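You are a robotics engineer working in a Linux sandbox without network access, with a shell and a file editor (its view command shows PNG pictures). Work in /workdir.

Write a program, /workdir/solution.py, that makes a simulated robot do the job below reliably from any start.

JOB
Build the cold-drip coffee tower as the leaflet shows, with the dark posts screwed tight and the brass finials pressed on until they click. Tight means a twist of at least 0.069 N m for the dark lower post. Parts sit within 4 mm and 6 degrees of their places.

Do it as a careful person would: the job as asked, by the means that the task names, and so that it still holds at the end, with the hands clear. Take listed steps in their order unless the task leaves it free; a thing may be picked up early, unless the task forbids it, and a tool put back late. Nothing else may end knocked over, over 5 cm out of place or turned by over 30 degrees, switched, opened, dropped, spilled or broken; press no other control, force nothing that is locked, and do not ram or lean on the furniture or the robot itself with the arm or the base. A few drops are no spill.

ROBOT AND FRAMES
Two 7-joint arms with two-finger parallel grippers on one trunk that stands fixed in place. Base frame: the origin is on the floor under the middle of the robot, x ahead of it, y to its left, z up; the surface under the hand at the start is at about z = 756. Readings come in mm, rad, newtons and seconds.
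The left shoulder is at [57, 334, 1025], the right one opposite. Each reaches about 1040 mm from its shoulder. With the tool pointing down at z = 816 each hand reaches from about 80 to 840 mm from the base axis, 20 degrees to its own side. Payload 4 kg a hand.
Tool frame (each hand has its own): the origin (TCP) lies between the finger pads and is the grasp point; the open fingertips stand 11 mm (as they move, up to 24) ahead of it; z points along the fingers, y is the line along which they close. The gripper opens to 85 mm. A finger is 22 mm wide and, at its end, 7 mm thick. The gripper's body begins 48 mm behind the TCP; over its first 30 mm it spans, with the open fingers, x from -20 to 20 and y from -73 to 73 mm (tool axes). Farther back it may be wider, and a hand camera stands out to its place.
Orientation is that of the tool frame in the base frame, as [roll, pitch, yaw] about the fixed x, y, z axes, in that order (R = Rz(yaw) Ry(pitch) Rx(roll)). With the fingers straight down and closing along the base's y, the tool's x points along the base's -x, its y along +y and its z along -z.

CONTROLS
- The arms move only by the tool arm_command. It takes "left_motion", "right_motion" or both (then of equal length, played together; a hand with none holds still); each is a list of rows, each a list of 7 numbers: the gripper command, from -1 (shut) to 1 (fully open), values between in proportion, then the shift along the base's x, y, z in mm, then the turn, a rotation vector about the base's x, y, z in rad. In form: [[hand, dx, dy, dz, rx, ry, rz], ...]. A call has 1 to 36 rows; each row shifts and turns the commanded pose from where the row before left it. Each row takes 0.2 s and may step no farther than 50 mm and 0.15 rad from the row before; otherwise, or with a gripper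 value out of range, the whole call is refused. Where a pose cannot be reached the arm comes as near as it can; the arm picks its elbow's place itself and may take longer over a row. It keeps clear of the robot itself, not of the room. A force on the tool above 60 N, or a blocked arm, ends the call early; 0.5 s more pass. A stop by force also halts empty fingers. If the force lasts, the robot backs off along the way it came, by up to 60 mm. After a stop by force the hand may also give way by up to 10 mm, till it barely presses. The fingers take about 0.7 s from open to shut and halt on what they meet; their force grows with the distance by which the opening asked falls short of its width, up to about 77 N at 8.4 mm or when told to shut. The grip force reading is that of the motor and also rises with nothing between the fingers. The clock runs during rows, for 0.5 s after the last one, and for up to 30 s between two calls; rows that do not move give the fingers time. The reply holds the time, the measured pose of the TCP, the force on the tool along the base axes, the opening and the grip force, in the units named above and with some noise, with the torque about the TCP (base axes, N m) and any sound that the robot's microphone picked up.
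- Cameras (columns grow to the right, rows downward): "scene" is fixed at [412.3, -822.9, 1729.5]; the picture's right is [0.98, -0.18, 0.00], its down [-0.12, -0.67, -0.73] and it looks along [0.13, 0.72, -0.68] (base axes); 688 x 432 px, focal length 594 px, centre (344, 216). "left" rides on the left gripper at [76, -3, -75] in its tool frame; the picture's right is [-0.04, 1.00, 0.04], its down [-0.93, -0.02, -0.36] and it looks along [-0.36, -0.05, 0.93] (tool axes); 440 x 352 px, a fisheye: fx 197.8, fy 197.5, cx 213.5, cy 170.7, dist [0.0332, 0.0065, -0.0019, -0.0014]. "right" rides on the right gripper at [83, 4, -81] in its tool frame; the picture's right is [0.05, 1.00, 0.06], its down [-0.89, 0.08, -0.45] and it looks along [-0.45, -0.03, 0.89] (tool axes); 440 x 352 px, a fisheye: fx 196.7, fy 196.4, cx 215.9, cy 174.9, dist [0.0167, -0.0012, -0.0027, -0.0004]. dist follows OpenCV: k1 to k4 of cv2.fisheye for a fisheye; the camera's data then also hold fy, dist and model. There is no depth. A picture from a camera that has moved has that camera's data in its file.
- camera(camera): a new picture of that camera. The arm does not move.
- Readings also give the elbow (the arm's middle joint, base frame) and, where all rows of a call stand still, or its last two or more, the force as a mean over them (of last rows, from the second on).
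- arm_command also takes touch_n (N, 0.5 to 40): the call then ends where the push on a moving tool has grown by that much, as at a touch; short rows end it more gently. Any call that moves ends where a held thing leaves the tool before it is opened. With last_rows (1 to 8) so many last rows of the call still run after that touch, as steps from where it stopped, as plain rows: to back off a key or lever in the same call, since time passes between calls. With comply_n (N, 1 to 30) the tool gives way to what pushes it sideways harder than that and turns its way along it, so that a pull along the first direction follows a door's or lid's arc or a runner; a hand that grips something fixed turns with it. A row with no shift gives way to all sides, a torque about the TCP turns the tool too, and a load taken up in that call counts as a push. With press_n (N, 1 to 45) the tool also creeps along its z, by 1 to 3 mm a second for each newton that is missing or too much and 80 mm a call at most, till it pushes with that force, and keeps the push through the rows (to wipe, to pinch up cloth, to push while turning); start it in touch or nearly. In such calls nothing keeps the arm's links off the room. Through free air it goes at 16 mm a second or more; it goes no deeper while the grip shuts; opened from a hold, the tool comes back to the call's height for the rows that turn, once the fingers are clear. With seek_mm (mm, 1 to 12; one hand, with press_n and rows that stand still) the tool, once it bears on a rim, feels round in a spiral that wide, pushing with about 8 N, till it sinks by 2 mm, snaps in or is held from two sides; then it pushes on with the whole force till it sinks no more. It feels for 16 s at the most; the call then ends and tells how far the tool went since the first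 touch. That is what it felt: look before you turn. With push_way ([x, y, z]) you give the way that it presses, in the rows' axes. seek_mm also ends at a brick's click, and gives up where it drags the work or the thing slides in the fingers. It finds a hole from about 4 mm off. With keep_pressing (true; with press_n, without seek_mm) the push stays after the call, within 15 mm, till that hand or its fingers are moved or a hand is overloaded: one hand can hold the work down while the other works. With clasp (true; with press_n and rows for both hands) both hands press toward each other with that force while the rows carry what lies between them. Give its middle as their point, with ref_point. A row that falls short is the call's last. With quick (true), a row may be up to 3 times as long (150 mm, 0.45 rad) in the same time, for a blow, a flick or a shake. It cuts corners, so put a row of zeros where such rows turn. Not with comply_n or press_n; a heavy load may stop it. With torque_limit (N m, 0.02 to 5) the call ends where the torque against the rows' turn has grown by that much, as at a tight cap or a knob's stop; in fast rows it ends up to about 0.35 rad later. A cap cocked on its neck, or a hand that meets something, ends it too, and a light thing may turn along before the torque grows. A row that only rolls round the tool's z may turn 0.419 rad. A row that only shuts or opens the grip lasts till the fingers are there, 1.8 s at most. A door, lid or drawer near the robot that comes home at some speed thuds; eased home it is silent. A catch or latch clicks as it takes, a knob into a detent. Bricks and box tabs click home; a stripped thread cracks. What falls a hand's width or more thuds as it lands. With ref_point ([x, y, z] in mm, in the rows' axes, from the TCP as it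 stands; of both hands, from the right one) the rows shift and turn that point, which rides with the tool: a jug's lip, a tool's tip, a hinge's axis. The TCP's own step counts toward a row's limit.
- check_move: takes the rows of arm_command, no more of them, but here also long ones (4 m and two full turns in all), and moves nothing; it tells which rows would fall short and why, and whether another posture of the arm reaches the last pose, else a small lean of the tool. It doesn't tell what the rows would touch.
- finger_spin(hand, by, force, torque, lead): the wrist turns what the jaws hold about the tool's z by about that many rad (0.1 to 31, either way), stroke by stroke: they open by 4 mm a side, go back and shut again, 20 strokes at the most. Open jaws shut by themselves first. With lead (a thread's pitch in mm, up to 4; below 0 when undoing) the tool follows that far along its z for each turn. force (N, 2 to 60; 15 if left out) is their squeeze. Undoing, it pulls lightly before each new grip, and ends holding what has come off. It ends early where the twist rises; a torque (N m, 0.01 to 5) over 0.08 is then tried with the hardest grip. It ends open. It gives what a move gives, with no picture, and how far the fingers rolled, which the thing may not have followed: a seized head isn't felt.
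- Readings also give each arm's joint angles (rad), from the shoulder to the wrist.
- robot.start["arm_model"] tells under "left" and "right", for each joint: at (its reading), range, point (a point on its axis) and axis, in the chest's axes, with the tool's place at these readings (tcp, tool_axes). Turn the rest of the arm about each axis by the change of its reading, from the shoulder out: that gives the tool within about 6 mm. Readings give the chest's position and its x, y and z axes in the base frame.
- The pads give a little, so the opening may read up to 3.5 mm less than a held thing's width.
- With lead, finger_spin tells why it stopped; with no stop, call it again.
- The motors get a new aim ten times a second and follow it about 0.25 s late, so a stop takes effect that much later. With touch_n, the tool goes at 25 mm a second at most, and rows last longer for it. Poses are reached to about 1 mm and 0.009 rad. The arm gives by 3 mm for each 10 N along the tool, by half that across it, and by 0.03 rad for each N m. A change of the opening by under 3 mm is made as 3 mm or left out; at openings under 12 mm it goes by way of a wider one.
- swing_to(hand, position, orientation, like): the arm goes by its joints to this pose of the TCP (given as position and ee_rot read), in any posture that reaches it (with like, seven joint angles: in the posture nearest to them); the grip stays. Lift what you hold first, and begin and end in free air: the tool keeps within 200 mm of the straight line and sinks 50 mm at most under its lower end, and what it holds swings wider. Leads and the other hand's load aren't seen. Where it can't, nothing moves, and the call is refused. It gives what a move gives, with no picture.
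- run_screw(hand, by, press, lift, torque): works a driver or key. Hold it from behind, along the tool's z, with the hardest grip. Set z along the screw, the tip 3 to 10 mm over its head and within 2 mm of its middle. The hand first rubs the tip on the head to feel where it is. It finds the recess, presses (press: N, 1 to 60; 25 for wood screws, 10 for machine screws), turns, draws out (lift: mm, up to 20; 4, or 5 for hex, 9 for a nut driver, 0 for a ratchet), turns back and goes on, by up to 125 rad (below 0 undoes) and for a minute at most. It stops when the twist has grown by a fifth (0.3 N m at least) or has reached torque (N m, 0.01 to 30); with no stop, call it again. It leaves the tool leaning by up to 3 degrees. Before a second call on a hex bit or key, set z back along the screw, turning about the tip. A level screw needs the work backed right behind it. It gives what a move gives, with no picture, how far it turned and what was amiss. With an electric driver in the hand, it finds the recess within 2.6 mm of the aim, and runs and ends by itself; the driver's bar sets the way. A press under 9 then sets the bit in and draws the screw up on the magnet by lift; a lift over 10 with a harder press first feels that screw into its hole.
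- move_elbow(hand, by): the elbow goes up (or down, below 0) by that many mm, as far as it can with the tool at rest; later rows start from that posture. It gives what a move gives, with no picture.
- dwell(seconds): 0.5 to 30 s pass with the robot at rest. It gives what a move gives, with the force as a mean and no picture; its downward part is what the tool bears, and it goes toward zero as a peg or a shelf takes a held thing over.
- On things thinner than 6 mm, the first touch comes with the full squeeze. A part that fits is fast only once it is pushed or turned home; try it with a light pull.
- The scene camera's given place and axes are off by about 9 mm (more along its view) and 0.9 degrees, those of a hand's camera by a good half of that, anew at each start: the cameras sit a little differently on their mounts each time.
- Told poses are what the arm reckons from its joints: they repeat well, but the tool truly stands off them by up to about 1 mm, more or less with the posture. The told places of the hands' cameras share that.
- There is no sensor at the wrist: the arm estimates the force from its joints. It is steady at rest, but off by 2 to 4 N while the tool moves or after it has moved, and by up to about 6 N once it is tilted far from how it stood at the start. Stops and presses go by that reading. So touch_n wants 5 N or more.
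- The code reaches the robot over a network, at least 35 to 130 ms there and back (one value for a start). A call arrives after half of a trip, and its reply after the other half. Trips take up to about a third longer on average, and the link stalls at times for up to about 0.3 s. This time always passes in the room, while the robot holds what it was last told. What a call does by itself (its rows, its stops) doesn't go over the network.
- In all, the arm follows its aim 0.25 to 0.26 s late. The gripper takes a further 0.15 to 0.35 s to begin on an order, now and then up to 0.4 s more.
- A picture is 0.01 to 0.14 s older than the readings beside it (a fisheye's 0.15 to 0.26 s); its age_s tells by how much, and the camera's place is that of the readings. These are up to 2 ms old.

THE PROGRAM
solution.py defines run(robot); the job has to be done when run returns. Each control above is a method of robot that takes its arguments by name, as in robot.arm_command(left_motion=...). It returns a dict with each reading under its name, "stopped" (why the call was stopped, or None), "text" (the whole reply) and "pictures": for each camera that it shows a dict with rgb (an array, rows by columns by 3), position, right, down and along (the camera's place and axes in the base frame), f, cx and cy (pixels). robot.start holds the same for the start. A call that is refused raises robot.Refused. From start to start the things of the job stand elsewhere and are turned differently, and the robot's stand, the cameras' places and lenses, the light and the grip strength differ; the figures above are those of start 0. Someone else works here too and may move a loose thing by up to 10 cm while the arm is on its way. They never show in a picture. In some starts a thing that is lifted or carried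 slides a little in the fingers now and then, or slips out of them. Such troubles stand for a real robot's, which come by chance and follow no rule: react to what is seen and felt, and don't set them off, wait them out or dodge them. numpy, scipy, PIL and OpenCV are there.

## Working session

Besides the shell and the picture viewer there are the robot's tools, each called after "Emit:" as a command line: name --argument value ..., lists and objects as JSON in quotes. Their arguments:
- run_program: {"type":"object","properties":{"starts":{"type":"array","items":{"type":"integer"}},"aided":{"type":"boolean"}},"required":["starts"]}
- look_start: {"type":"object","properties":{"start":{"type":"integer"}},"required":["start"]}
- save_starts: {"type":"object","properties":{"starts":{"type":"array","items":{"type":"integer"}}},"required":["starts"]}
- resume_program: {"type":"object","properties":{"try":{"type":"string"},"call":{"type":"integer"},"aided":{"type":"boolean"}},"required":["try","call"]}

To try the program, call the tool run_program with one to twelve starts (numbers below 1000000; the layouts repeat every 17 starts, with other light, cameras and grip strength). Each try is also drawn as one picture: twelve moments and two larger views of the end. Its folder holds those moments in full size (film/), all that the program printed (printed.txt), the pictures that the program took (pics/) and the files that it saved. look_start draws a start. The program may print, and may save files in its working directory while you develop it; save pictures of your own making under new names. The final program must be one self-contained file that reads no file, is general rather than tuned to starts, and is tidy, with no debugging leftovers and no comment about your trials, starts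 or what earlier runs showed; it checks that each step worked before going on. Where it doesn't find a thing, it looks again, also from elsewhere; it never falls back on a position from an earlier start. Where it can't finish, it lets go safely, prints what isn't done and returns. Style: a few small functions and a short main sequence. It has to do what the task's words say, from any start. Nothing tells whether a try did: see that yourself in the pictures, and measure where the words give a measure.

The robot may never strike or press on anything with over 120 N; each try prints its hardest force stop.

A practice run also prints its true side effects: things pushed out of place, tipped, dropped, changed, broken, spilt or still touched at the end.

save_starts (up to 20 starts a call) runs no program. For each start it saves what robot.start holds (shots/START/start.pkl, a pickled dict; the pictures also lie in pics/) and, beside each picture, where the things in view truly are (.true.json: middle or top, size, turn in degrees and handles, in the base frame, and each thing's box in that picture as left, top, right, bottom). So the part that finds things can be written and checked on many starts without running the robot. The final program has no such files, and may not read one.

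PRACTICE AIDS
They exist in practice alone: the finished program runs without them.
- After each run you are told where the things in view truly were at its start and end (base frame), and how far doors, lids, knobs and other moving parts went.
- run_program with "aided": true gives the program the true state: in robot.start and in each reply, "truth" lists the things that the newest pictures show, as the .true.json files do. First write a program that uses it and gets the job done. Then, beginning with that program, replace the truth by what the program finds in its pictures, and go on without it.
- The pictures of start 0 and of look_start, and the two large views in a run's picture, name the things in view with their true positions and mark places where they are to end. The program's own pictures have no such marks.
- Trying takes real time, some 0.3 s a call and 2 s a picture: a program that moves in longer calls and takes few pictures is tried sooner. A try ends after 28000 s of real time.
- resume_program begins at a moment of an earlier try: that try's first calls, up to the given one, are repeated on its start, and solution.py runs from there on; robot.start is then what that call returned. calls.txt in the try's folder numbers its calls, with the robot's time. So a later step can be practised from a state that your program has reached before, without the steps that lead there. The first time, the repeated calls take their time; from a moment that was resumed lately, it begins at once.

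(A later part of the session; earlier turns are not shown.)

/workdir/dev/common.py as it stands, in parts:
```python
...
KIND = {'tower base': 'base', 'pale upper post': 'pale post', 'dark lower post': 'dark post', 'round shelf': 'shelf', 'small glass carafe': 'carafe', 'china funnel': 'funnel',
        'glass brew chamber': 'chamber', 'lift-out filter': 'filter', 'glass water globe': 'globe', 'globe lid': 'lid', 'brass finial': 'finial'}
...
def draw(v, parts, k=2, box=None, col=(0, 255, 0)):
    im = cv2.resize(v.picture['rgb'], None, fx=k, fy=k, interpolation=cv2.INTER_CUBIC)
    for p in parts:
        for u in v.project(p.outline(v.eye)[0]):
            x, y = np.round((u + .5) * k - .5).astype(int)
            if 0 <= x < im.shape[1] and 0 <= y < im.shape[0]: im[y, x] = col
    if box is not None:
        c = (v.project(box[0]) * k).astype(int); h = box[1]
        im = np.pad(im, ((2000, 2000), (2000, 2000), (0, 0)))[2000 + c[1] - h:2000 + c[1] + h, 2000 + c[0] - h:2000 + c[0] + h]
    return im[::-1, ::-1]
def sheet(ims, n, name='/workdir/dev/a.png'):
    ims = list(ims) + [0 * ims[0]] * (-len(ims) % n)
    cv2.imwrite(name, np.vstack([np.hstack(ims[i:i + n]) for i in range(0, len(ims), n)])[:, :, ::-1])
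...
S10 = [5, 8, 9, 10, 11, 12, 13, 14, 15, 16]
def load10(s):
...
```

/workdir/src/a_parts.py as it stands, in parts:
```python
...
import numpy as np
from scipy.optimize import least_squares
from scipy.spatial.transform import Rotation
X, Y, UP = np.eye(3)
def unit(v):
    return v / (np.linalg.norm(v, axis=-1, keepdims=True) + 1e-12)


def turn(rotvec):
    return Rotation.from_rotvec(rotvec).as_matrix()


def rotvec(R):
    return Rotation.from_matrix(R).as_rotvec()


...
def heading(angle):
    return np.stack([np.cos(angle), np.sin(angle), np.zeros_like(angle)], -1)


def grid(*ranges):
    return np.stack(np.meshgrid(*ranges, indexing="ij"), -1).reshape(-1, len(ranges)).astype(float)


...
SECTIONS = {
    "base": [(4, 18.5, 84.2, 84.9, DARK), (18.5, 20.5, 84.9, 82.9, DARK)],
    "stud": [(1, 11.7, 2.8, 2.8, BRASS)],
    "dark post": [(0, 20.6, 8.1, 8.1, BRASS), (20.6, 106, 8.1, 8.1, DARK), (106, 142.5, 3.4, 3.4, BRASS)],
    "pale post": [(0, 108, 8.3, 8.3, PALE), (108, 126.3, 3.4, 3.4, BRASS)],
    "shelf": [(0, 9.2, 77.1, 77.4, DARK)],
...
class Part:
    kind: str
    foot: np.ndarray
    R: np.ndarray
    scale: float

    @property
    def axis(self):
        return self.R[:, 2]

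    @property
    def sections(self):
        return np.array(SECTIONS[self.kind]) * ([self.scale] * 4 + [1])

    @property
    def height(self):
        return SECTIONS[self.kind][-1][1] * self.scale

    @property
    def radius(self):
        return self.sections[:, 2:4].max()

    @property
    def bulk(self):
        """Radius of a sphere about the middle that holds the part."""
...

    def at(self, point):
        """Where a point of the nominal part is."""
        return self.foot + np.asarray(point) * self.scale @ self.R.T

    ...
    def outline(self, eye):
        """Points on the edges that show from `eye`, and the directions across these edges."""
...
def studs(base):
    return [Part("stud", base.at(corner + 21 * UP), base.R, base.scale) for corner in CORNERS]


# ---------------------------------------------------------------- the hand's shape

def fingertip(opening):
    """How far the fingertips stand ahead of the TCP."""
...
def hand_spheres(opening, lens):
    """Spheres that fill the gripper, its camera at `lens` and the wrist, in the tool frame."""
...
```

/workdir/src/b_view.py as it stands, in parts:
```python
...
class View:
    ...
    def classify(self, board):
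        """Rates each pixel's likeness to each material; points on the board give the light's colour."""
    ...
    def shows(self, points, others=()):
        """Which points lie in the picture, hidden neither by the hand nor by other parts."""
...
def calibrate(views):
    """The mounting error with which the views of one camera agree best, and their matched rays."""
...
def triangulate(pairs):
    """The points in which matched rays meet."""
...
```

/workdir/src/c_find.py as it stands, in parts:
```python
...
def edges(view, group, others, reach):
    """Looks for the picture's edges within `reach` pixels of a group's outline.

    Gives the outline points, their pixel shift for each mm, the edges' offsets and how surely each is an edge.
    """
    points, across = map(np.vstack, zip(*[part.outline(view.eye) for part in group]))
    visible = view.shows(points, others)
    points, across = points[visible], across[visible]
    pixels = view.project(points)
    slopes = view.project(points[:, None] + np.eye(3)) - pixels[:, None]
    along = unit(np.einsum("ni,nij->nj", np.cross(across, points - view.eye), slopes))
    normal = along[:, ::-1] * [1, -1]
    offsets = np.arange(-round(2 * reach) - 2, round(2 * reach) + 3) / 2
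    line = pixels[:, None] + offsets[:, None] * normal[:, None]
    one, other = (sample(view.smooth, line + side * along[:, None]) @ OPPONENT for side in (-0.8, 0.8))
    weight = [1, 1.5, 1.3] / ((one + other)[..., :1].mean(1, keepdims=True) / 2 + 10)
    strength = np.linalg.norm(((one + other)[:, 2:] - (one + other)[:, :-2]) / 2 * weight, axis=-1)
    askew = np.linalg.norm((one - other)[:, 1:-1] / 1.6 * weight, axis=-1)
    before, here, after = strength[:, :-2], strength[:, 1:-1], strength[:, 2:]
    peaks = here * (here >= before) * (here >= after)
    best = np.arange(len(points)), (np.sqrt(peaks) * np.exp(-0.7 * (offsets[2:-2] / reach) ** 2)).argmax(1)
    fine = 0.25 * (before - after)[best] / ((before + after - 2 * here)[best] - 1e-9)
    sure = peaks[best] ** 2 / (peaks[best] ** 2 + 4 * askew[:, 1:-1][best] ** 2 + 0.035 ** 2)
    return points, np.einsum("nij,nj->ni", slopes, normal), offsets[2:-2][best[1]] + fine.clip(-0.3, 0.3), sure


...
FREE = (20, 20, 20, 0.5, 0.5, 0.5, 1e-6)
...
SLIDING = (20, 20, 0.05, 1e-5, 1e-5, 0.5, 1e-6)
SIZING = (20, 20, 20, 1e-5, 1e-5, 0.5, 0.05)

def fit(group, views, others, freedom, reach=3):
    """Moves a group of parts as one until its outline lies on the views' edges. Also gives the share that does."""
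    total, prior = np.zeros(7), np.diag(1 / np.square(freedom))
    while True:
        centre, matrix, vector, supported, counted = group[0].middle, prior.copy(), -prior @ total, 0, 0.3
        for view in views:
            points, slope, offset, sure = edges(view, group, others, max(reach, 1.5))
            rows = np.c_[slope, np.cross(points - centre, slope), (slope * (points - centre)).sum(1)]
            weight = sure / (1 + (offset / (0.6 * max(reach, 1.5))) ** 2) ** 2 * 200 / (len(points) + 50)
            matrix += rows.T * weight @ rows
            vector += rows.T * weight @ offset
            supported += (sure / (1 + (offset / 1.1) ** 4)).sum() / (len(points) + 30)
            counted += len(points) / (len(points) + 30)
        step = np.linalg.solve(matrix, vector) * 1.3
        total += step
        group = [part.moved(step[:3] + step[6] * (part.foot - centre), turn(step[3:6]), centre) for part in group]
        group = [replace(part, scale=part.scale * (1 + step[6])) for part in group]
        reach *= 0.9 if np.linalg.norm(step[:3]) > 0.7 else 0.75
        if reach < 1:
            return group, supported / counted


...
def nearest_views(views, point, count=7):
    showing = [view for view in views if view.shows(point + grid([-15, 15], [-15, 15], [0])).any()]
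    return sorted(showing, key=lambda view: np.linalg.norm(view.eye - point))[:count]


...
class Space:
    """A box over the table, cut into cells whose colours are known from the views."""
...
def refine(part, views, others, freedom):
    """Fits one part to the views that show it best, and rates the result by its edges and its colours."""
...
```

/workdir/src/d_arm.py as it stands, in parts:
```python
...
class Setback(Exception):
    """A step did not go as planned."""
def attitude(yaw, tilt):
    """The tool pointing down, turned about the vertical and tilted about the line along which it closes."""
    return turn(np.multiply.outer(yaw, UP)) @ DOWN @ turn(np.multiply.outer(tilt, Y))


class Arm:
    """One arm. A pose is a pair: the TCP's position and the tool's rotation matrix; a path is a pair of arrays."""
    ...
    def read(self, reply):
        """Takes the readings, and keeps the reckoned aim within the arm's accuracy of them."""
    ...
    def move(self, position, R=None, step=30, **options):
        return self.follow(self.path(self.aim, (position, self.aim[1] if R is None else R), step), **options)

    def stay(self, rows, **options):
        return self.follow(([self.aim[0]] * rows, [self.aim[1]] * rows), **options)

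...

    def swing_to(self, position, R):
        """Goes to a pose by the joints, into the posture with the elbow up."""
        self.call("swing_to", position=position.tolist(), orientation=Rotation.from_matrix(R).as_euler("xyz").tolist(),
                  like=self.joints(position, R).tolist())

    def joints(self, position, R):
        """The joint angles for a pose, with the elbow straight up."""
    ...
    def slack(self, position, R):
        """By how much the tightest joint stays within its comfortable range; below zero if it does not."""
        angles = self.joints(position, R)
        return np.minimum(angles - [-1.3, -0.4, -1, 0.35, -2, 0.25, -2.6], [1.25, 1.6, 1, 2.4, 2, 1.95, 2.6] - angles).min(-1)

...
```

View /workdir/dev/a.png

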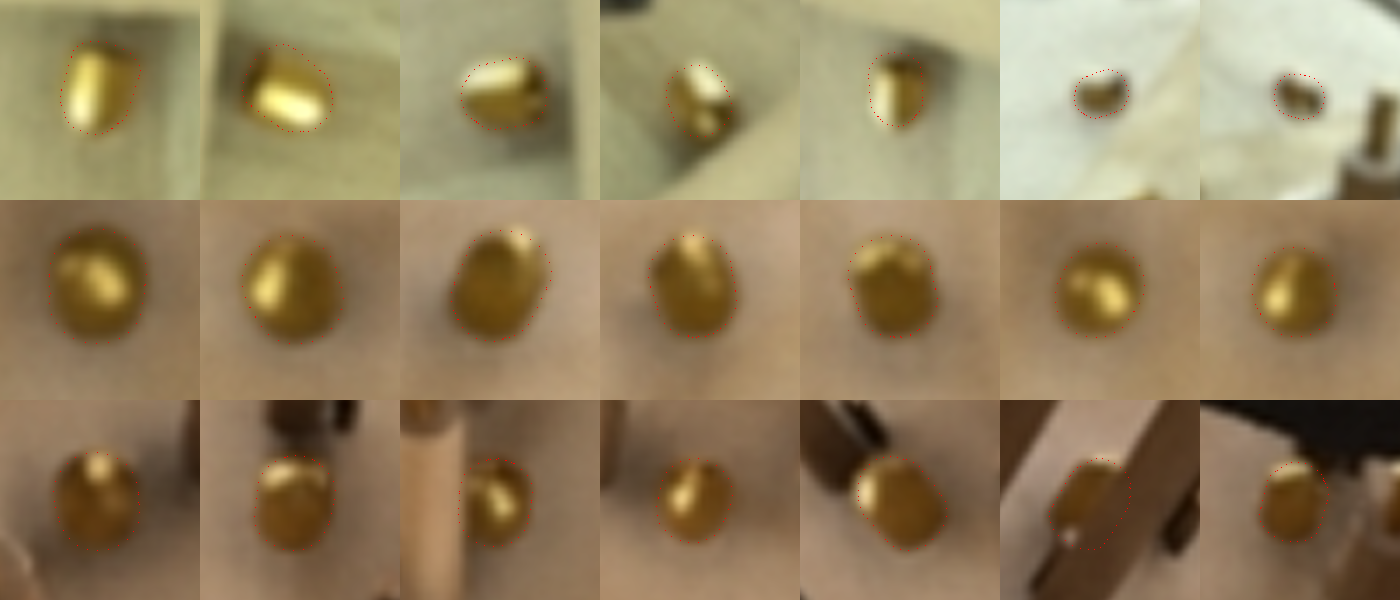

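```bash
cd /workdir
python - <<'EOF'
s=open('src/c_find.py').read()
s=s.replace('''    points, across = map(np.vstack, zip(*[part.outline(view.eye) for part in group]))
    visible = view.shows(points, others)
    points, across = points[visible], across[visible]
''','''    outlines = []
    for part in group:
        points, across = part.outline(view.eye)
        visible = view.shows(points, [other for other in (*group, *others) if other is not part])
        outlines.append((points[visible], across[visible]))
    points, across = map(np.vstack, zip(*outlines))
''')
s=s.replace('def fit(group, views, others, freedom, reach=3):','def fit(group, views, others, freedom, reach=3, axes=np.eye(3)):')
s=s.replace('''    total, prior = np.zeros(7), np.diag(1 / np.square(freedom))
''','''    stiffness = block_diag(axes, axes, 1) / freedom
    total, prior = np.zeros(7), stiffness @ stiffness.T
''')
open('src/c_find.py','w').write(s)
s=open('src/a_parts.py').read()
s=s.replace('from scipy.optimize','from scipy.linalg import block_diag\nfrom scipy.optimize')
s=s.replace('''    def at(self, point):''','''    @property
    def upright(self):
        return self.axis[2] > 0.998

    def surface(self):
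        """Points spread over the part's sides."""
        rings = [(z0 + t * (z1 - z0), r0 + t * (r1 - r0)) for z0, z1, r0, r1, _ in SECTIONS[self.kind]
                 for t in np.linspace(0, 1, 2 + int((z1 - z0) / 15))]
        return self.at(np.vstack([z * UP + r * heading(np.linspace(0, 2 * np.pi, 5 + int(r / 3))[1:]) for z, r in rings]))

    def at(self, point):''')
s=s.replace('''

# ---------------------------------------------------------------- the hand's shape''','''

class Box:
    """An obstacle that spans from `low` to `high` in the axes `R` at `origin`."""

    def __init__(self, origin, R, low, high):
        self.middle, self.R, self.half = origin + R @ np.add(low, high) / 2, R, np.subtract(high, low) / 2
        self.bulk = np.linalg.norm(self.half)

    def distance(self, points):
        return np.linalg.norm((abs((points - self.middle) @ self.R) - self.half).clip(0), axis=-1)


# ---------------------------------------------------------------- the hand's shape''')
open('src/a_parts.py','w').write(s)
EOF
cat >> src/c_find.py <<'EOF'


def leaflet_box(points):
    """The leaflet and the room behind it, from points of which most lie on its face."""
    a, b, c = points[np.random.default_rng(0).integers(len(points), size=(3, 600))]
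    near = abs(((points - a[:, None]) * unit(np.cross(b - a, c - a))[:, None]).sum(-1)) < 4
    near[np.linalg.norm(np.cross(b - a, c - a), axis=1) < 500] = False
    points = points[near[near.sum(1).argmax()]]
    middle = points.mean(0)
    normal = np.linalg.svd(points - middle, full_matrices=False)[2][2]
    normal *= np.sign(normal[2])
    along = unit(np.cross(UP, normal))
    R = np.array([along, np.cross(normal, along), normal]).T
    low, high = np.percentile((points - middle) @ R, [1, 99], axis=0) * [1, 1, 0]
    return Box(middle, R, low - [30, 150, 150], high + [30, 30, 0])
EOF
cd dev; python - <<'EOF'
from common import *
ims=[]
for s in S10:
    V,T,tr,P=load10(s); b=T[0]; p=np.vstack(list(P.values())); q=(p-b.foot)@b.R
    m=(q[:,2]>20)&(q[:,2]<350)&(q[:,0]>150)&(np.linalg.norm(q,axis=1)<600)
    L=leaflet_box(p[m]); c=(L.middle+grid([-1,1],[1],[1])*L.half@L.R.T-b.foot)@b.R
    n=b.R.T@L.R[:,2]; ch=q[(q[:,1]>480)&(q[:,1]<900)&(q[:,2]>50)&(q[:,0]<500)]
    print(s,m.sum(),c.round().tolist(),n,'foot u',round((c[0]@n+11*n[2])/n[0]),'chair',len(ch),np.percentile(ch,[5,95],axis=0).round().tolist())
V,T,tr,P=load10(10)
for b in [t for t in T if t.kind=='shelf']:
    ims+=[draw(v,[],2,(b.middle,170)) for v in nearest_views(V,b.middle,10)[1::2]]
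sheet(ims,5)
EOF
```

```text
5 2746 [[370.0, 223.0, 242.0], [369.0, -204.0, 242.0]] [-0.87  0.    0.5 ] foot u 224 chair 1 [[99.0, 814.0, 150.0], [99.0, 814.0, 150.0]]Traceback (most recent call last):
  File "<stdin>", line 8, in <module>
    return _quantile_unchecked(
        a, q, axis, out, overwrite_input, method, keepdims, weights)
    return _ureduce(a,
                    func=_quantile_ureduce_func,
    ...<5 lines>...
                    overwrite_input=overwrite_input,
                    method=method)
    r = func(a, **kwargs)
    result = _quantile(arr,
                       quantiles=q,
    ...<2 lines>...
                       out=out,
                       weights=wgt)
    slices_having_nans = np.isnan(arr[-1, ...])
                                  ~~~^^^^^^^^^
IndexError: index -1 is out of bounds for axis 0 with size 0
```

View /workdir/dev/a.png

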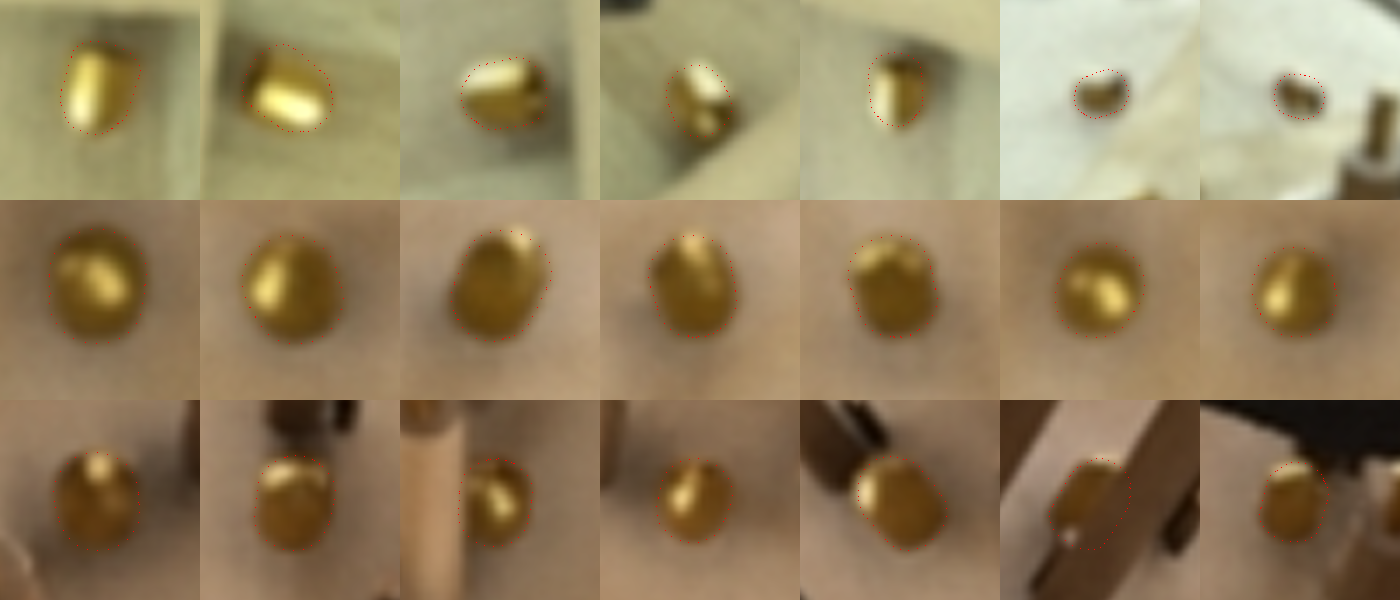

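```bash
cd /workdir/dev; python - <<'EOF'
from common import *
ims=[]
for s in S10:
    V,T,tr,P=load10(s); b=T[0]; p=np.vstack(list(P.values())); q=(p-b.foot)@b.R
    m=(q[:,2]>20)&(q[:,2]<350)&(q[:,0]>150)&(np.linalg.norm(q,axis=1)<600)
    L=leaflet_box(p[m]); c=(L.middle+grid([-1,1],[1],[1])*L.half@L.R.T-b.foot)@b.R
    n=b.R.T@L.R[:,2]
    print(s,m.sum(),c.round().tolist(),n,'foot u',round((c[0]@n+11*n[2])/n[0]))
V,T,tr,P=load10(16)
for b in [t for t in T if t.kind=='shelf']:
    ims+=[draw(v,[],2,(b.middle,170)) for v in nearest_views(V,b.middle,9)[2::2]]
sheet(ims,4)
EOF
```

```text
5 2746 [[370.0, 223.0, 242.0], [369.0, -204.0, 242.0]] [-0.87  0.    0.5 ] foot u 224
8 1498 [[361.0, 224.0, 229.0], [366.0, -188.0, 229.0]] [-0.87 -0.01  0.49] foot u 227
9 1691 [[348.0, 227.0, 205.0], [351.0, -187.0, 205.0]] [-0.87 -0.01  0.5 ] foot u 226
10 1684 [[357.0, 228.0, 222.0], [360.0, -195.0, 222.0]] [-0.87 -0.    0.5 ] foot u 224
11 1315 [[370.0, 225.0, 239.0], [369.0, -141.0, 239.0]] [-0.87  0.    0.5 ] foot u 225
12 1099 [[345.0, 227.0, 197.0], [347.0, -138.0, 197.0]] [-0.87 -0.01  0.5 ] foot u 226
13 1633 [[367.0, 226.0, 234.0], [366.0, -203.0, 234.0]] [-0.87  0.    0.5 ] foot u 226
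14 2317 [[366.0, 229.0, 234.0], [368.0, -200.0, 234.0]] [-0.87 -0.    0.5 ] foot u 227
15 1189 [[378.0, 207.0, 256.0], [379.0, -189.0, 256.0]] [-0.87 -0.    0.5 ] foot u 226
16 2308 [[373.0, 226.0, 245.0], [371.0, -180.0, 245.0]] [-0.86  0.    0.5 ] foot u 223
```

View /workdir/dev/a.png

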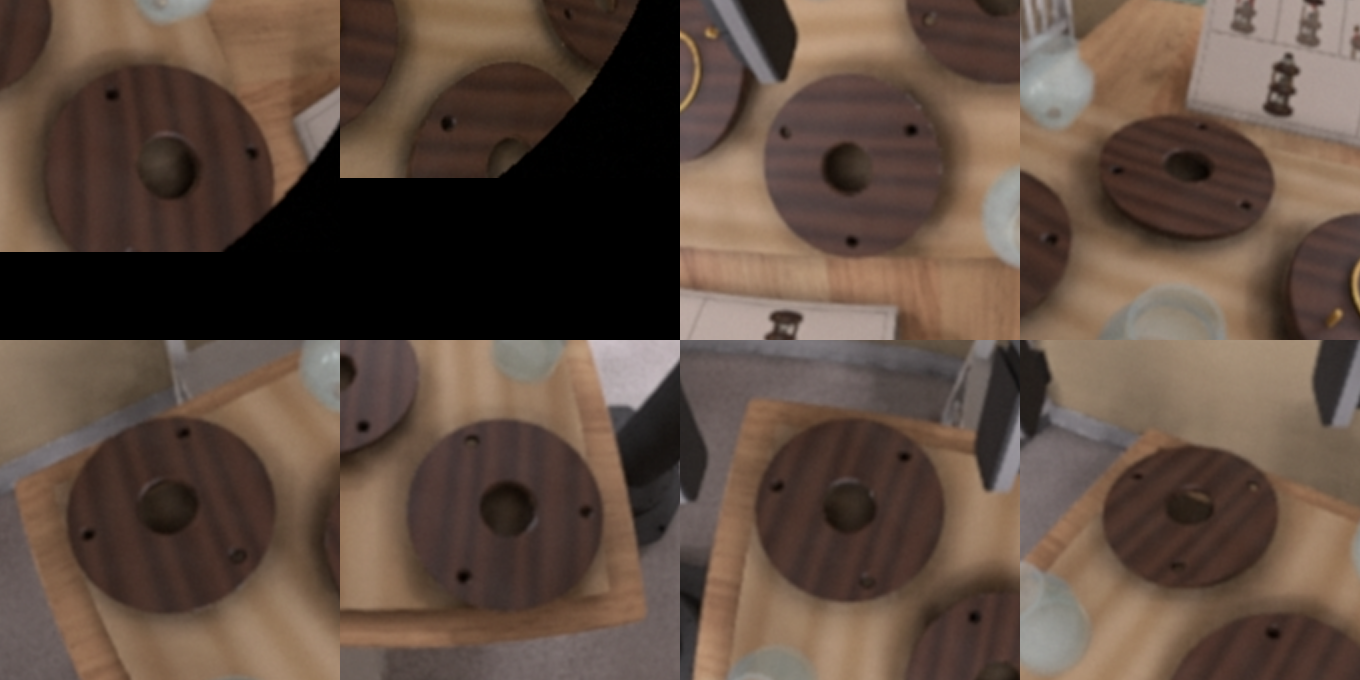

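```bash
cd /workdir; sed -i 's/@ R, \[1, 99\], axis=0)/@ R, [0.3, 99.7], axis=0)/; s/low - \[30, 150, 150\], high + \[30, 30, 0\]/low - [35, 150, 150], high + [35, 50, 0]/' src/c_find.py
cat > src/e_bench.py <<'EOF'


# ---------------------------------------------------------------- the bench

# How many there are of each loose part, and how far from upright it can come to rest.
KIT = {"shelf": (2, 0.5), "globe": (1, 2.1), "carafe": (1, 2.1), "chamber": (1, 2.1), "dark post": (3, 2),
       "lid": (1, np.pi), "funnel": (1, np.pi), "pale post": (3, 2), "filter": (1, 2), "finial": (3, 1.9)}

# Poses of the left hand (x, y, z, yaw and tilt in degrees) for a first look at the table; the right one mirrors them.
OVERVIEW = [(540, 220, 1000, 260, -30), (500, 180, 1000, 180, -15), (620, 120, 1000, 170, 35),
            (560, 140, 1000, 90, 25), (520, 80, 1000, 90, -30), (500, 100, 1000, 20, -35)]
# Likewise for a look at the parts beside the base, in the base's axes.
SIDE_VIEWS = [(-20, 270, 230, 50, -10), (0, 200, 230, 110, 0), (80, 250, 230, 180, 25), (20, 300, 240, 260, 0)]


def clearance(spheres, positions, Rs, obstacles, floor):
    """For each pose, the least gap between spheres in the tool frame and the obstacles or the floor."""
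    centres = positions[:, None] + spheres[:, :3] @ Rs.transpose(0, 2, 1)
    gaps = np.minimum(centres[..., 2] - floor, 100)
    for obstacle in obstacles:
        near = np.linalg.norm(centres - obstacle.middle, axis=-1) < obstacle.bulk + spheres[:, 3] + 30
        gaps[near] = np.minimum(gaps[near], obstacle.distance(centres[near]))
    return (gaps - spheres[:, 3]).min(1)


class Bench:
    """The two arms, and what is known of the things on the table."""

    def __init__(self, robot):
        self.arms = [Arm(robot, side) for side in ("left", "right")]
        self.base = self.table = None
        self.fixed, self.built, self.loose = [], [], []

    @property
    def parts(self):
        return self.built + self.loose

    def missing(self, kind):
        return KIT[kind][0] - sum(part.kind == kind for part in self.parts)

    # Moving about

    def body(self, arm):
        hand = hand_spheres(max(arm.width, arm.grip), arm.lens)
        return np.vstack([hand, np.pad(arm.load.surface(), ((0, 0), (0, 1)))]) if arm.load else hand

    def gaps(self, spheres, positions, Rs, floor=0):
        return clearance(spheres, positions, Rs, self.fixed + self.parts, floor)

    def hover(self, spheres, position, R):
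        """The lowest pose straight above a given one that is clear of the tower and of any part on the board."""
        positions = position + np.outer(np.arange(0, 400, 5), UP)
        gaps = self.gaps(spheres, positions, np.array([R] * len(positions)), self.base.at(143 * UP)[2])
        return positions[np.argmax(np.minimum.accumulate(gaps[::-1])[::-1] > 18)], R

    def route(self, arm, position, R):
        """Poses that lead up, across and down to a pose, round what is in the way; None if there are none."""
        spheres = self.body(arm)
        start, end = self.hover(spheres, *arm.aim), self.hover(spheres, position, R)
        positions, Rs = arm.path(start, end)
        detours = sorted(grid([0, -90, -180], [0], [0, 50, 100, 160]), key=np.linalg.norm)
        for detour, share in itertools.product(detours, (0.5, 0.2, 0.8)):
            via = positions[int(share * len(Rs))] + detour, Rs[int(share * len(Rs))]
            path = [np.concatenate(halves) for halves in zip(arm.path(start, via), arm.path(via, end))]
            if (arm.slack(*path).min() > min(arm.slack(*start), 0) - 0.1
                    and self.gaps(spheres, *path).min() > 14):
                return [start, via, end] if detour.any() else [start, end]
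        return None

    def travel(self, arm, position, R):
        """Takes the hand to the hovering pose above a given one, with the other arm out of the way."""
        for other in self.arms:
            if other is not arm and np.linalg.norm(other.position - other.rest[0]) > 20:
                self.cross(other, *other.rest)
        self.cross(arm, position, R)

    def cross(self, arm, position, R):
        route = self.route(arm, position, R)
        if not route:
            raise Setback("no free way for the arm")
        for pose in route:
            arm.reach(*pose)

    # Looking

    def look(self, arm):
        view = arm.look()
        view.classify(self.base.at(grid(np.arange(-110, 190, 15), np.arange(-350, 400, 15), [0])))
        return view

    def look_from(self, point, direction, distances):
        """A view of a point from a direction, at the first of the distances that an arm can take up."""
        yaws, tilts = grid(np.radians(np.arange(0, 360, 20)), [-0.7, -0.35, 0, 0.35, 0.7]).T
        Rs = attitude(yaws, tilts)
        sight = -direction @ Rs
        Rs = Rs[(abs(sight[:, 0] + 0.1) < 0.4) & (abs(sight[:, 1]) < 0.45)]
        arms = sorted(self.arms, key=lambda arm: np.linalg.norm(arm.position - point))
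        for distance, arm in itertools.product(distances, arms):
            arm.grip = 85
            positions = point + distance * direction - Rs @ arm.lens
            effort = abs(arm.joints(positions, Rs) - arm.angles).sum(1)
            for k in sorted(np.flatnonzero(arm.slack(positions, Rs) > 0.15), key=effort.__getitem__):
                pose, spheres = (positions[k], Rs[k]), self.body(arm)
                down = arm.path(self.hover(spheres, *pose), pose, step=15)
                if (arm.slack(*down).min() > 0.05 and self.gaps(spheres, *down, self.table).min() > 15
                        and self.route(arm, *pose)):
                    self.travel(arm, *pose)
                    arm.reach(*pose)
                    return [self.look(arm)]
        return []

    def look_round(self, point, distances):
        """Views of a point from above and from three sides."""
        directions = [UP, *unit(UP + 0.7 * heading(np.radians([65, 180, 295])))]
        return [view for direction in directions for view in self.look_from(point, direction, distances)]

    def survey(self):
        """Calibrates the cameras and finds the base, the table, the leaflet and the loose parts."""
        views = {arm: [] for arm in self.arms}
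        for arm in self.arms:
            arm.reach((arm.position + arm.rest[0]) / 2 * [1, 1, 0] + 1150 * UP, arm.R)
            arm.swing_to(*arm.rest)
        origin, R = np.zeros(3), np.eye(3)
        for poses in (OVERVIEW, SIDE_VIEWS):
            pairs = []
            for arm in self.arms:
                views[arm] += arm.tour(origin, R, poses)
                arm.camera_error, matched = calibrate(views[arm])
                pairs += matched
            every_view = sum(views.values(), [])
            self.base = find_base(every_view)
            origin, R = self.base.foot, self.base.R
        points = triangulate(pairs)
        u, v, z = ((points - origin) @ R).T
        self.table = origin[2] + np.median(z[(np.hypot(u, v) < 500) & (abs(z + 12) < 7)])
        self.fixed = [Box(origin, R * 1, np.array([-123, -363, -50]) * self.base.scale, np.array([195, 412, 0]) * self.base.scale),
                      leaflet_box(points[(np.hypot(u, v) < 600) & (u > 150) & (abs(z - 185) < 165)])]
        self.built = [self.base, *studs(self.base)]
        self.search(every_view, origin + 40 * X, (340, 500))

    def search(self, views, centre, half):
        """Searches a rectangle of the table for the parts that are missing: first standing, then in any pose."""
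        space = Space(views, [*centre[:2] - half, self.table - 2], [*centre[:2] + half, self.table + 170])
        levels = [self.table, *self.base.at(np.outer([0, 11.3, 21], UP))[:, 2]]
        for kind in KIT:
            self.take_best(self.candidates(space, kind, levels, UP[None]), 0.55)
        for kind, (_, tilt) in KIT.items():
            z = np.arange(1, np.cos(tilt), -1 / 120)
            axes = heading(2.39996 * np.arange(len(z))) * np.sqrt(1 - z * z)[:, None] + np.outer(z, UP)
            tilted = [(part, score - 0.07) for part, score in self.candidates(space, kind, levels, axes)
                      if part.axis[2] > np.cos(tilt) - 0.1]
            self.take_best(tilted + self.candidates(space, kind, levels, UP[None]), 0.36)

    def candidates(self, space, kind, levels, axes):
        count = self.missing(kind) * (5 if len(axes) == 1 else 20)
        guesses = space.guesses(kind, self.base.scale, levels, axes, self.fixed[1:] + self.parts)
        return [refine(guess, space.views, self.parts, SLIDING if len(axes) == 1 else FREE)
                for guess in itertools.islice(guesses, count)]

    def take_best(self, candidates, least):
        for part, score in sorted(candidates, key=lambda candidate: -candidate[1]):
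            if score > least and self.missing(part.kind) and all(
                    other.distance(part.surface()).min() > -4 for other in self.parts):
                self.loose.append(part)


def find_base(views):
    """The base, with the kit's size and with its x axis pointing away from the robot."""
    for view in views:
        view.classify(grid(np.arange(450, 720, 15), np.arange(-300, 350, 15), [765]))
    space = Space(views, (250, -450, 740), (850, 450, 820))
    guesses = itertools.islice(space.guesses("base", 1.02, [755, 770], UP[None], []), 6)
    base, score = max((refine(guess, views, [], SIZING) for guess in guesses), key=lambda found: found[1], default=(None, 0))
    if score < 0.45:
        raise Setback("the base was not found")
    return replace(base, R=turn(((rotvec(base.R)[2] + np.pi / 3) % (2 * np.pi / 3) - np.pi / 3) * UP))
EOF
python - <<'EOF'
s=open('/workdir/src/d_arm.py').read()
s=s.replace('''    def stay(self''','''    def reach(self, position, R):
        """Moves through free air, and makes sure of getting there."""
        if np.linalg.norm(position - self.aim[0]) + 100 * np.linalg.norm(R - self.aim[1]) > 0.3:
            stopped = self.move(position, R)["stopped"]
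            if stopped or np.linalg.norm(position - self.position) + 100 * np.linalg.norm(R - self.R) > 8:
                raise Setback(stopped or "the arm fell short")

    def stay(self''')
s=s.replace('''    def swing_to(self''','''    def tour(self, origin, axes, poses):
        """Takes views from those of the poses that are in reach, and goes back to rest."""
        views = []
        for *place, yaw, tilt in poses:
            pose = origin + axes @ (place * self.mirror), attitude(*np.radians([yaw * self.mirror[1], tilt]))
            if self.slack(*self.path(self.aim, pose)).min() > 0:
                self.reach(*pose)
                views.append(self.look())
        self.reach(*self.rest)
        return views

    def swing_to(self''')
open('/workdir/src/d_arm.py','w').write(s)
EOF
cat > dev/t2.py <<'EOF'
from common import *
class Rb: pass
def bench10(s, search=True):
    V,T,tr,P=load10(s); r=Rb(); r.start=pickle.load(open(f'/workdir/shots/{s}/start.pkl','rb'))
    B=Bench(r); B.base=find_base(V); origin,R=B.base.foot,B.base.R; points=np.vstack(list(P.values()))
    u, v, z = ((points - origin) @ R).T
    B.table = origin[2] + np.median(z[(np.hypot(u, v) < 500) & (abs(z + 12) < 7)])
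    B.fixed = [Box(origin, R * 1, np.array([-123, -363, -50]) * B.base.scale, np.array([195, 412, 0]) * B.base.scale), leaflet_box(points[(np.hypot(u, v) < 600) & (u > 150) & (abs(z - 185) < 165)])]
    B.built=[B.base,*studs(B.base)]
    if search: B.search(V,origin+40*X,(340,500))
    return B,V,T,tr
if __name__=='__main__':
  for s in map(int,sys.argv[1:]):
    t0=time.time(); B,V,T,tr=bench10(s); out=[]
    for p in B.loose:
        e=min([t['centre']-p.middle for t in tr if KIND[t['name']]==p.kind]+[np.full(3,999)],key=np.linalg.norm)
        if np.linalg.norm(e)>2.5 or not p.upright: out.append(f'{p.kind} '+(f'{np.hypot(*e[:2]):.1f},{e[2]:.1f}' if np.linalg.norm(e)<15 else '-')+f' t{np.degrees(np.arccos(min(1,p.axis[2]))):.0f}')
    print(s,len(B.loose),round(B.table-B.base.foot[2],1),' | '.join(out),round(time.time()-t0))
    for a in B.arms: a.robot=None
    pickle.dump(dict(base=B.base.__dict__,table=B.table,fixed=[f.__dict__ for f in B.fixed],loose=[p.__dict__ for p in B.loose]),open(f'/workdir/runs/010_start{s}/bench.pkl','wb'))
EOF
cd dev; (python t2.py 5 8 9 10 11 > /tmp/o1 2>&1 & python t2.py 12 13 14 15 16 > /tmp/o2 2>&1; wait; cat /tmp/o1 /tmp/o2)
```

```text
5 17 -11.5 dark post - t0 | lid 3.2,-1.1 t0 | finial - t0 | funnel 2.5,-1.7 t24 | finial - t1 34
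8 17 -11.3 dark post - t0 | chamber 1.5,0.0 t46 | funnel 4.1,-12.9 t156 40
9 17 -11.2 dark post - t0 | finial - t0 | chamber 0.5,0.2 t41 26
10 17 -11.0 dark post - t0 | finial - t0 | funnel 0.7,-11.2 t177 27
11 17 -11.8 dark post - t0 | finial - t0 | finial - t23 30
12 17 -12.2 dark post - t0 | finial - t0 15
13 17 -11.1 dark post - t0 | finial - t0 | finial - t4 24
14 17 -12.6 dark post - t0 | finial - t0 | funnel 1.1,0.4 t21 21
15 17 -12.3 dark post - t0 | finial - t0 | funnel 0.7,-1.2 t17 19
16 17 -12.4 dark post - t0 | finial - t0 | funnel 2.2,-4.1 t21 | finial 0.8,-0.2 t93 25
```

```bash
cd /workdir; sed -i 's/other.distance(part.surface()).min() > -4 for other in self.parts/other.distance(0.7 * part.surface() + 0.3 * part.middle).min() > -1 for other in self.parts/' src/e_bench.py; cat >> dev/t2.py <<'EOF'
def cached(s):
    V,T,tr,P=load10(s); r=Rb(); r.start=pickle.load(open(f'/workdir/shots/{s}/start.pkl','rb')); D=pickle.load(open(f'/workdir/runs/010_start{s}/bench.pkl','rb'))
    B=Bench(r); B.base=Part(**D['base']); B.table=D['table']; B.loose=[Part(**p) for p in D['loose']]; B.built=[B.base,*studs(B.base)]
    for f in D['fixed']: b=Box.__new__(Box); b.__dict__=f; B.fixed.append(b)
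    for v in V: v.classify(B.base.at(grid(np.arange(-110, 190, 15), np.arange(-350, 400, 15), [0])))
    return B,V,T,tr
EOF
cd dev; python - <<'EOF'
from t2 import *
ims=[]
for s,kind in ((5,'finial'),(13,'finial'),(10,'funnel'),(16,'funnel')):
    B,V,T,tr=cached(s)
    ps=[[p for p in B.loose if p.kind==kind][-1]] if kind=='finial' else []
    ps.append(min([t for t in T if t.kind==kind],key=lambda t:t.foot[0]))
    for p in ps:
        vs=nearest_views(V,p.middle); oth=[o for o in B.parts if o.kind!=kind]
        (p2,),sup=fit([p],vs,oth,SLIDING); print(s,kind,p2.foot,round(sup,2),round(refine(p,V,oth,SLIDING)[1],2),[round(fit([p2],[v],oth,SLIDING)[1],2) for v in vs])
        row=[draw(v,[p2],5 if kind=='finial' else 3,(p.middle,90),(255,0,0)) for v in vs]; ims+=row+[0*row[0]]*(7-len(row))
sheet(ims,7)
EOF
```

```text
bash:  2757 Killed                     python - <<'EOF'
from t2 import *
ims=[]
for s,kind in ((5,'finial'),(13,'finial'),(10,'funnel'),(16,'funnel')):
    B,V,T,tr=cached(s)
    ps=[[p for p in B.loose if p.kind==kind][-1]] if kind=='finial' else []
    ps.append(min([t for t in T if t.kind==kind],key=lambda t:t.foot[0]))
    for p in ps:
        vs=nearest_views(V,p.middle); oth=[o for o in B.parts if o.kind!=kind]
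        (p2,),sup=fit([p],vs,oth,SLIDING); print(s,kind,p2.foot,round(sup,2),round(refine(p,V,oth,SLIDING)[1],2),[round(fit([p2],[v],oth,SLIDING)[1],2) for v in vs])
        row=[draw(v,[p2],5 if kind=='finial' else 3,(p.middle,90),(255,0,0)) for v in vs]; ims+=row+[0*row[0]]*(7-len(row))
sheet(ims,7)
EOF
```

View /workdir/dev/a.png

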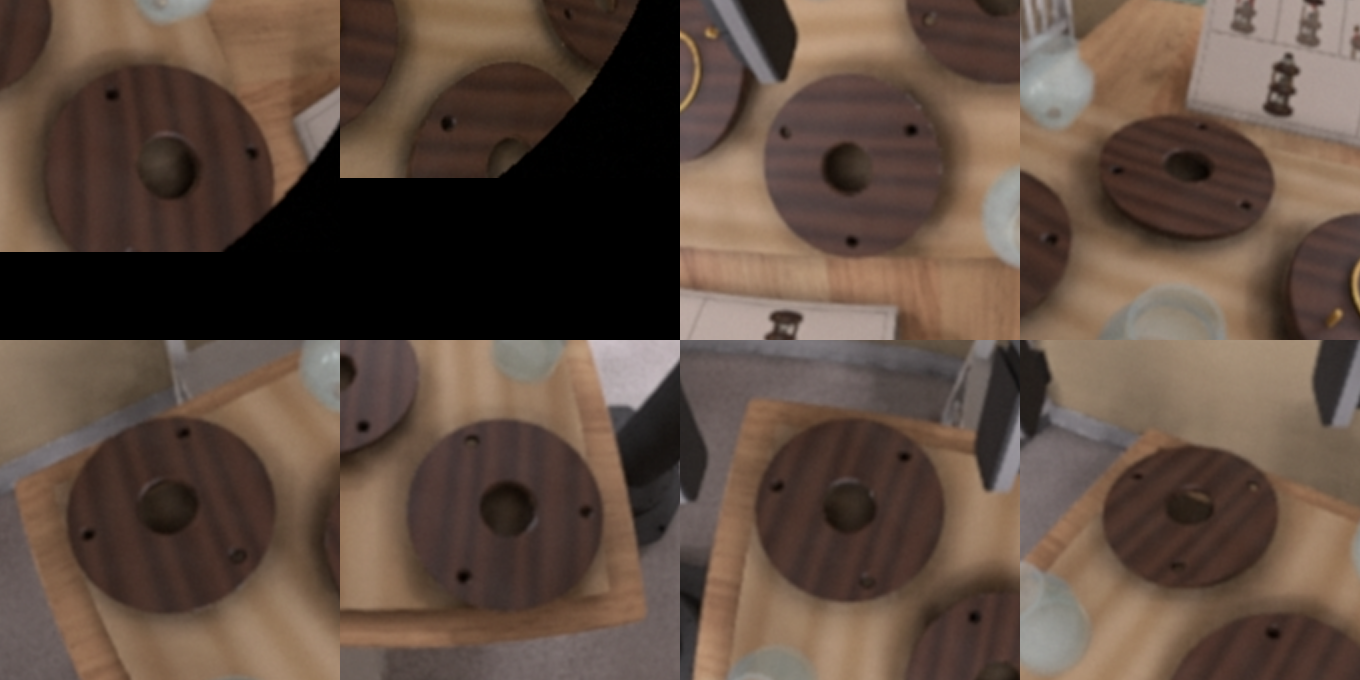

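```bash
cd /workdir/dev; sed -i 's/    return im\[::-1, ::-1\]/    return im[::-1, ::-1].copy()/' common.py; python - <<'EOF'
from t2 import *
ims=[]
for s,kind in ((5,'finial'),(13,'finial'),(10,'funnel'),(16,'funnel')):
    B,V,T,tr=cached(s)
    ps=[[p for p in B.loose if p.kind==kind][-1]] if kind=='finial' else []
    ps.append(min([t for t in T if t.kind==kind],key=lambda t:t.foot[0]))
    for p in ps:
        vs=nearest_views(V,p.middle); oth=[o for o in B.parts if o.kind!=kind]
        (p2,),sup=fit([p],vs,oth,SLIDING); print(s,kind,p2.foot,round(sup,2),round(refine(p,V,oth,SLIDING)[1],2),np.round([fit([p2],[v],oth,SLIDING)[1] for v in vs],2))
        row=[draw(v,[p2],5 if kind=='finial' else 3,(p.middle,90),(255,0,0)) for v in vs]; ims+=row+[0*row[0]]*(7-len(row))
sheet(ims,7)
EOF
```

```text
5 finial [ 531.84 -202.19  762.11] 0.71 0.72 [0.58 0.47 0.51 0.48 0.52 0.49 0.46]
5 finial [ 313.24 -158.6   749.01] 0.46 0.45 [0.29 0.32 0.   0.36 0.41 0.29 0.29]
13 finial [ 412.85 -314.82  774.2 ] 0.74 0.73 [0.57 0.56 0.52 0.47 0.48 0.5  0.5 ]
13 finial [ 288.24 -172.11  762.  ] 0.56 0.56 [0.43 0.33 0.42 0.41 0.35 0.33 0.44]
10 funnel [ 667.63 -400.56  775.  ] 0.59 0.59 [0.52 0.59 0.42 0.36 0.43 0.3  0.36]
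16 funnel [ 578.28 -504.21  767.01] 0.49 0.49 [0.63 0.6  0.3  0.27 0.26 0.25 0.34]
```

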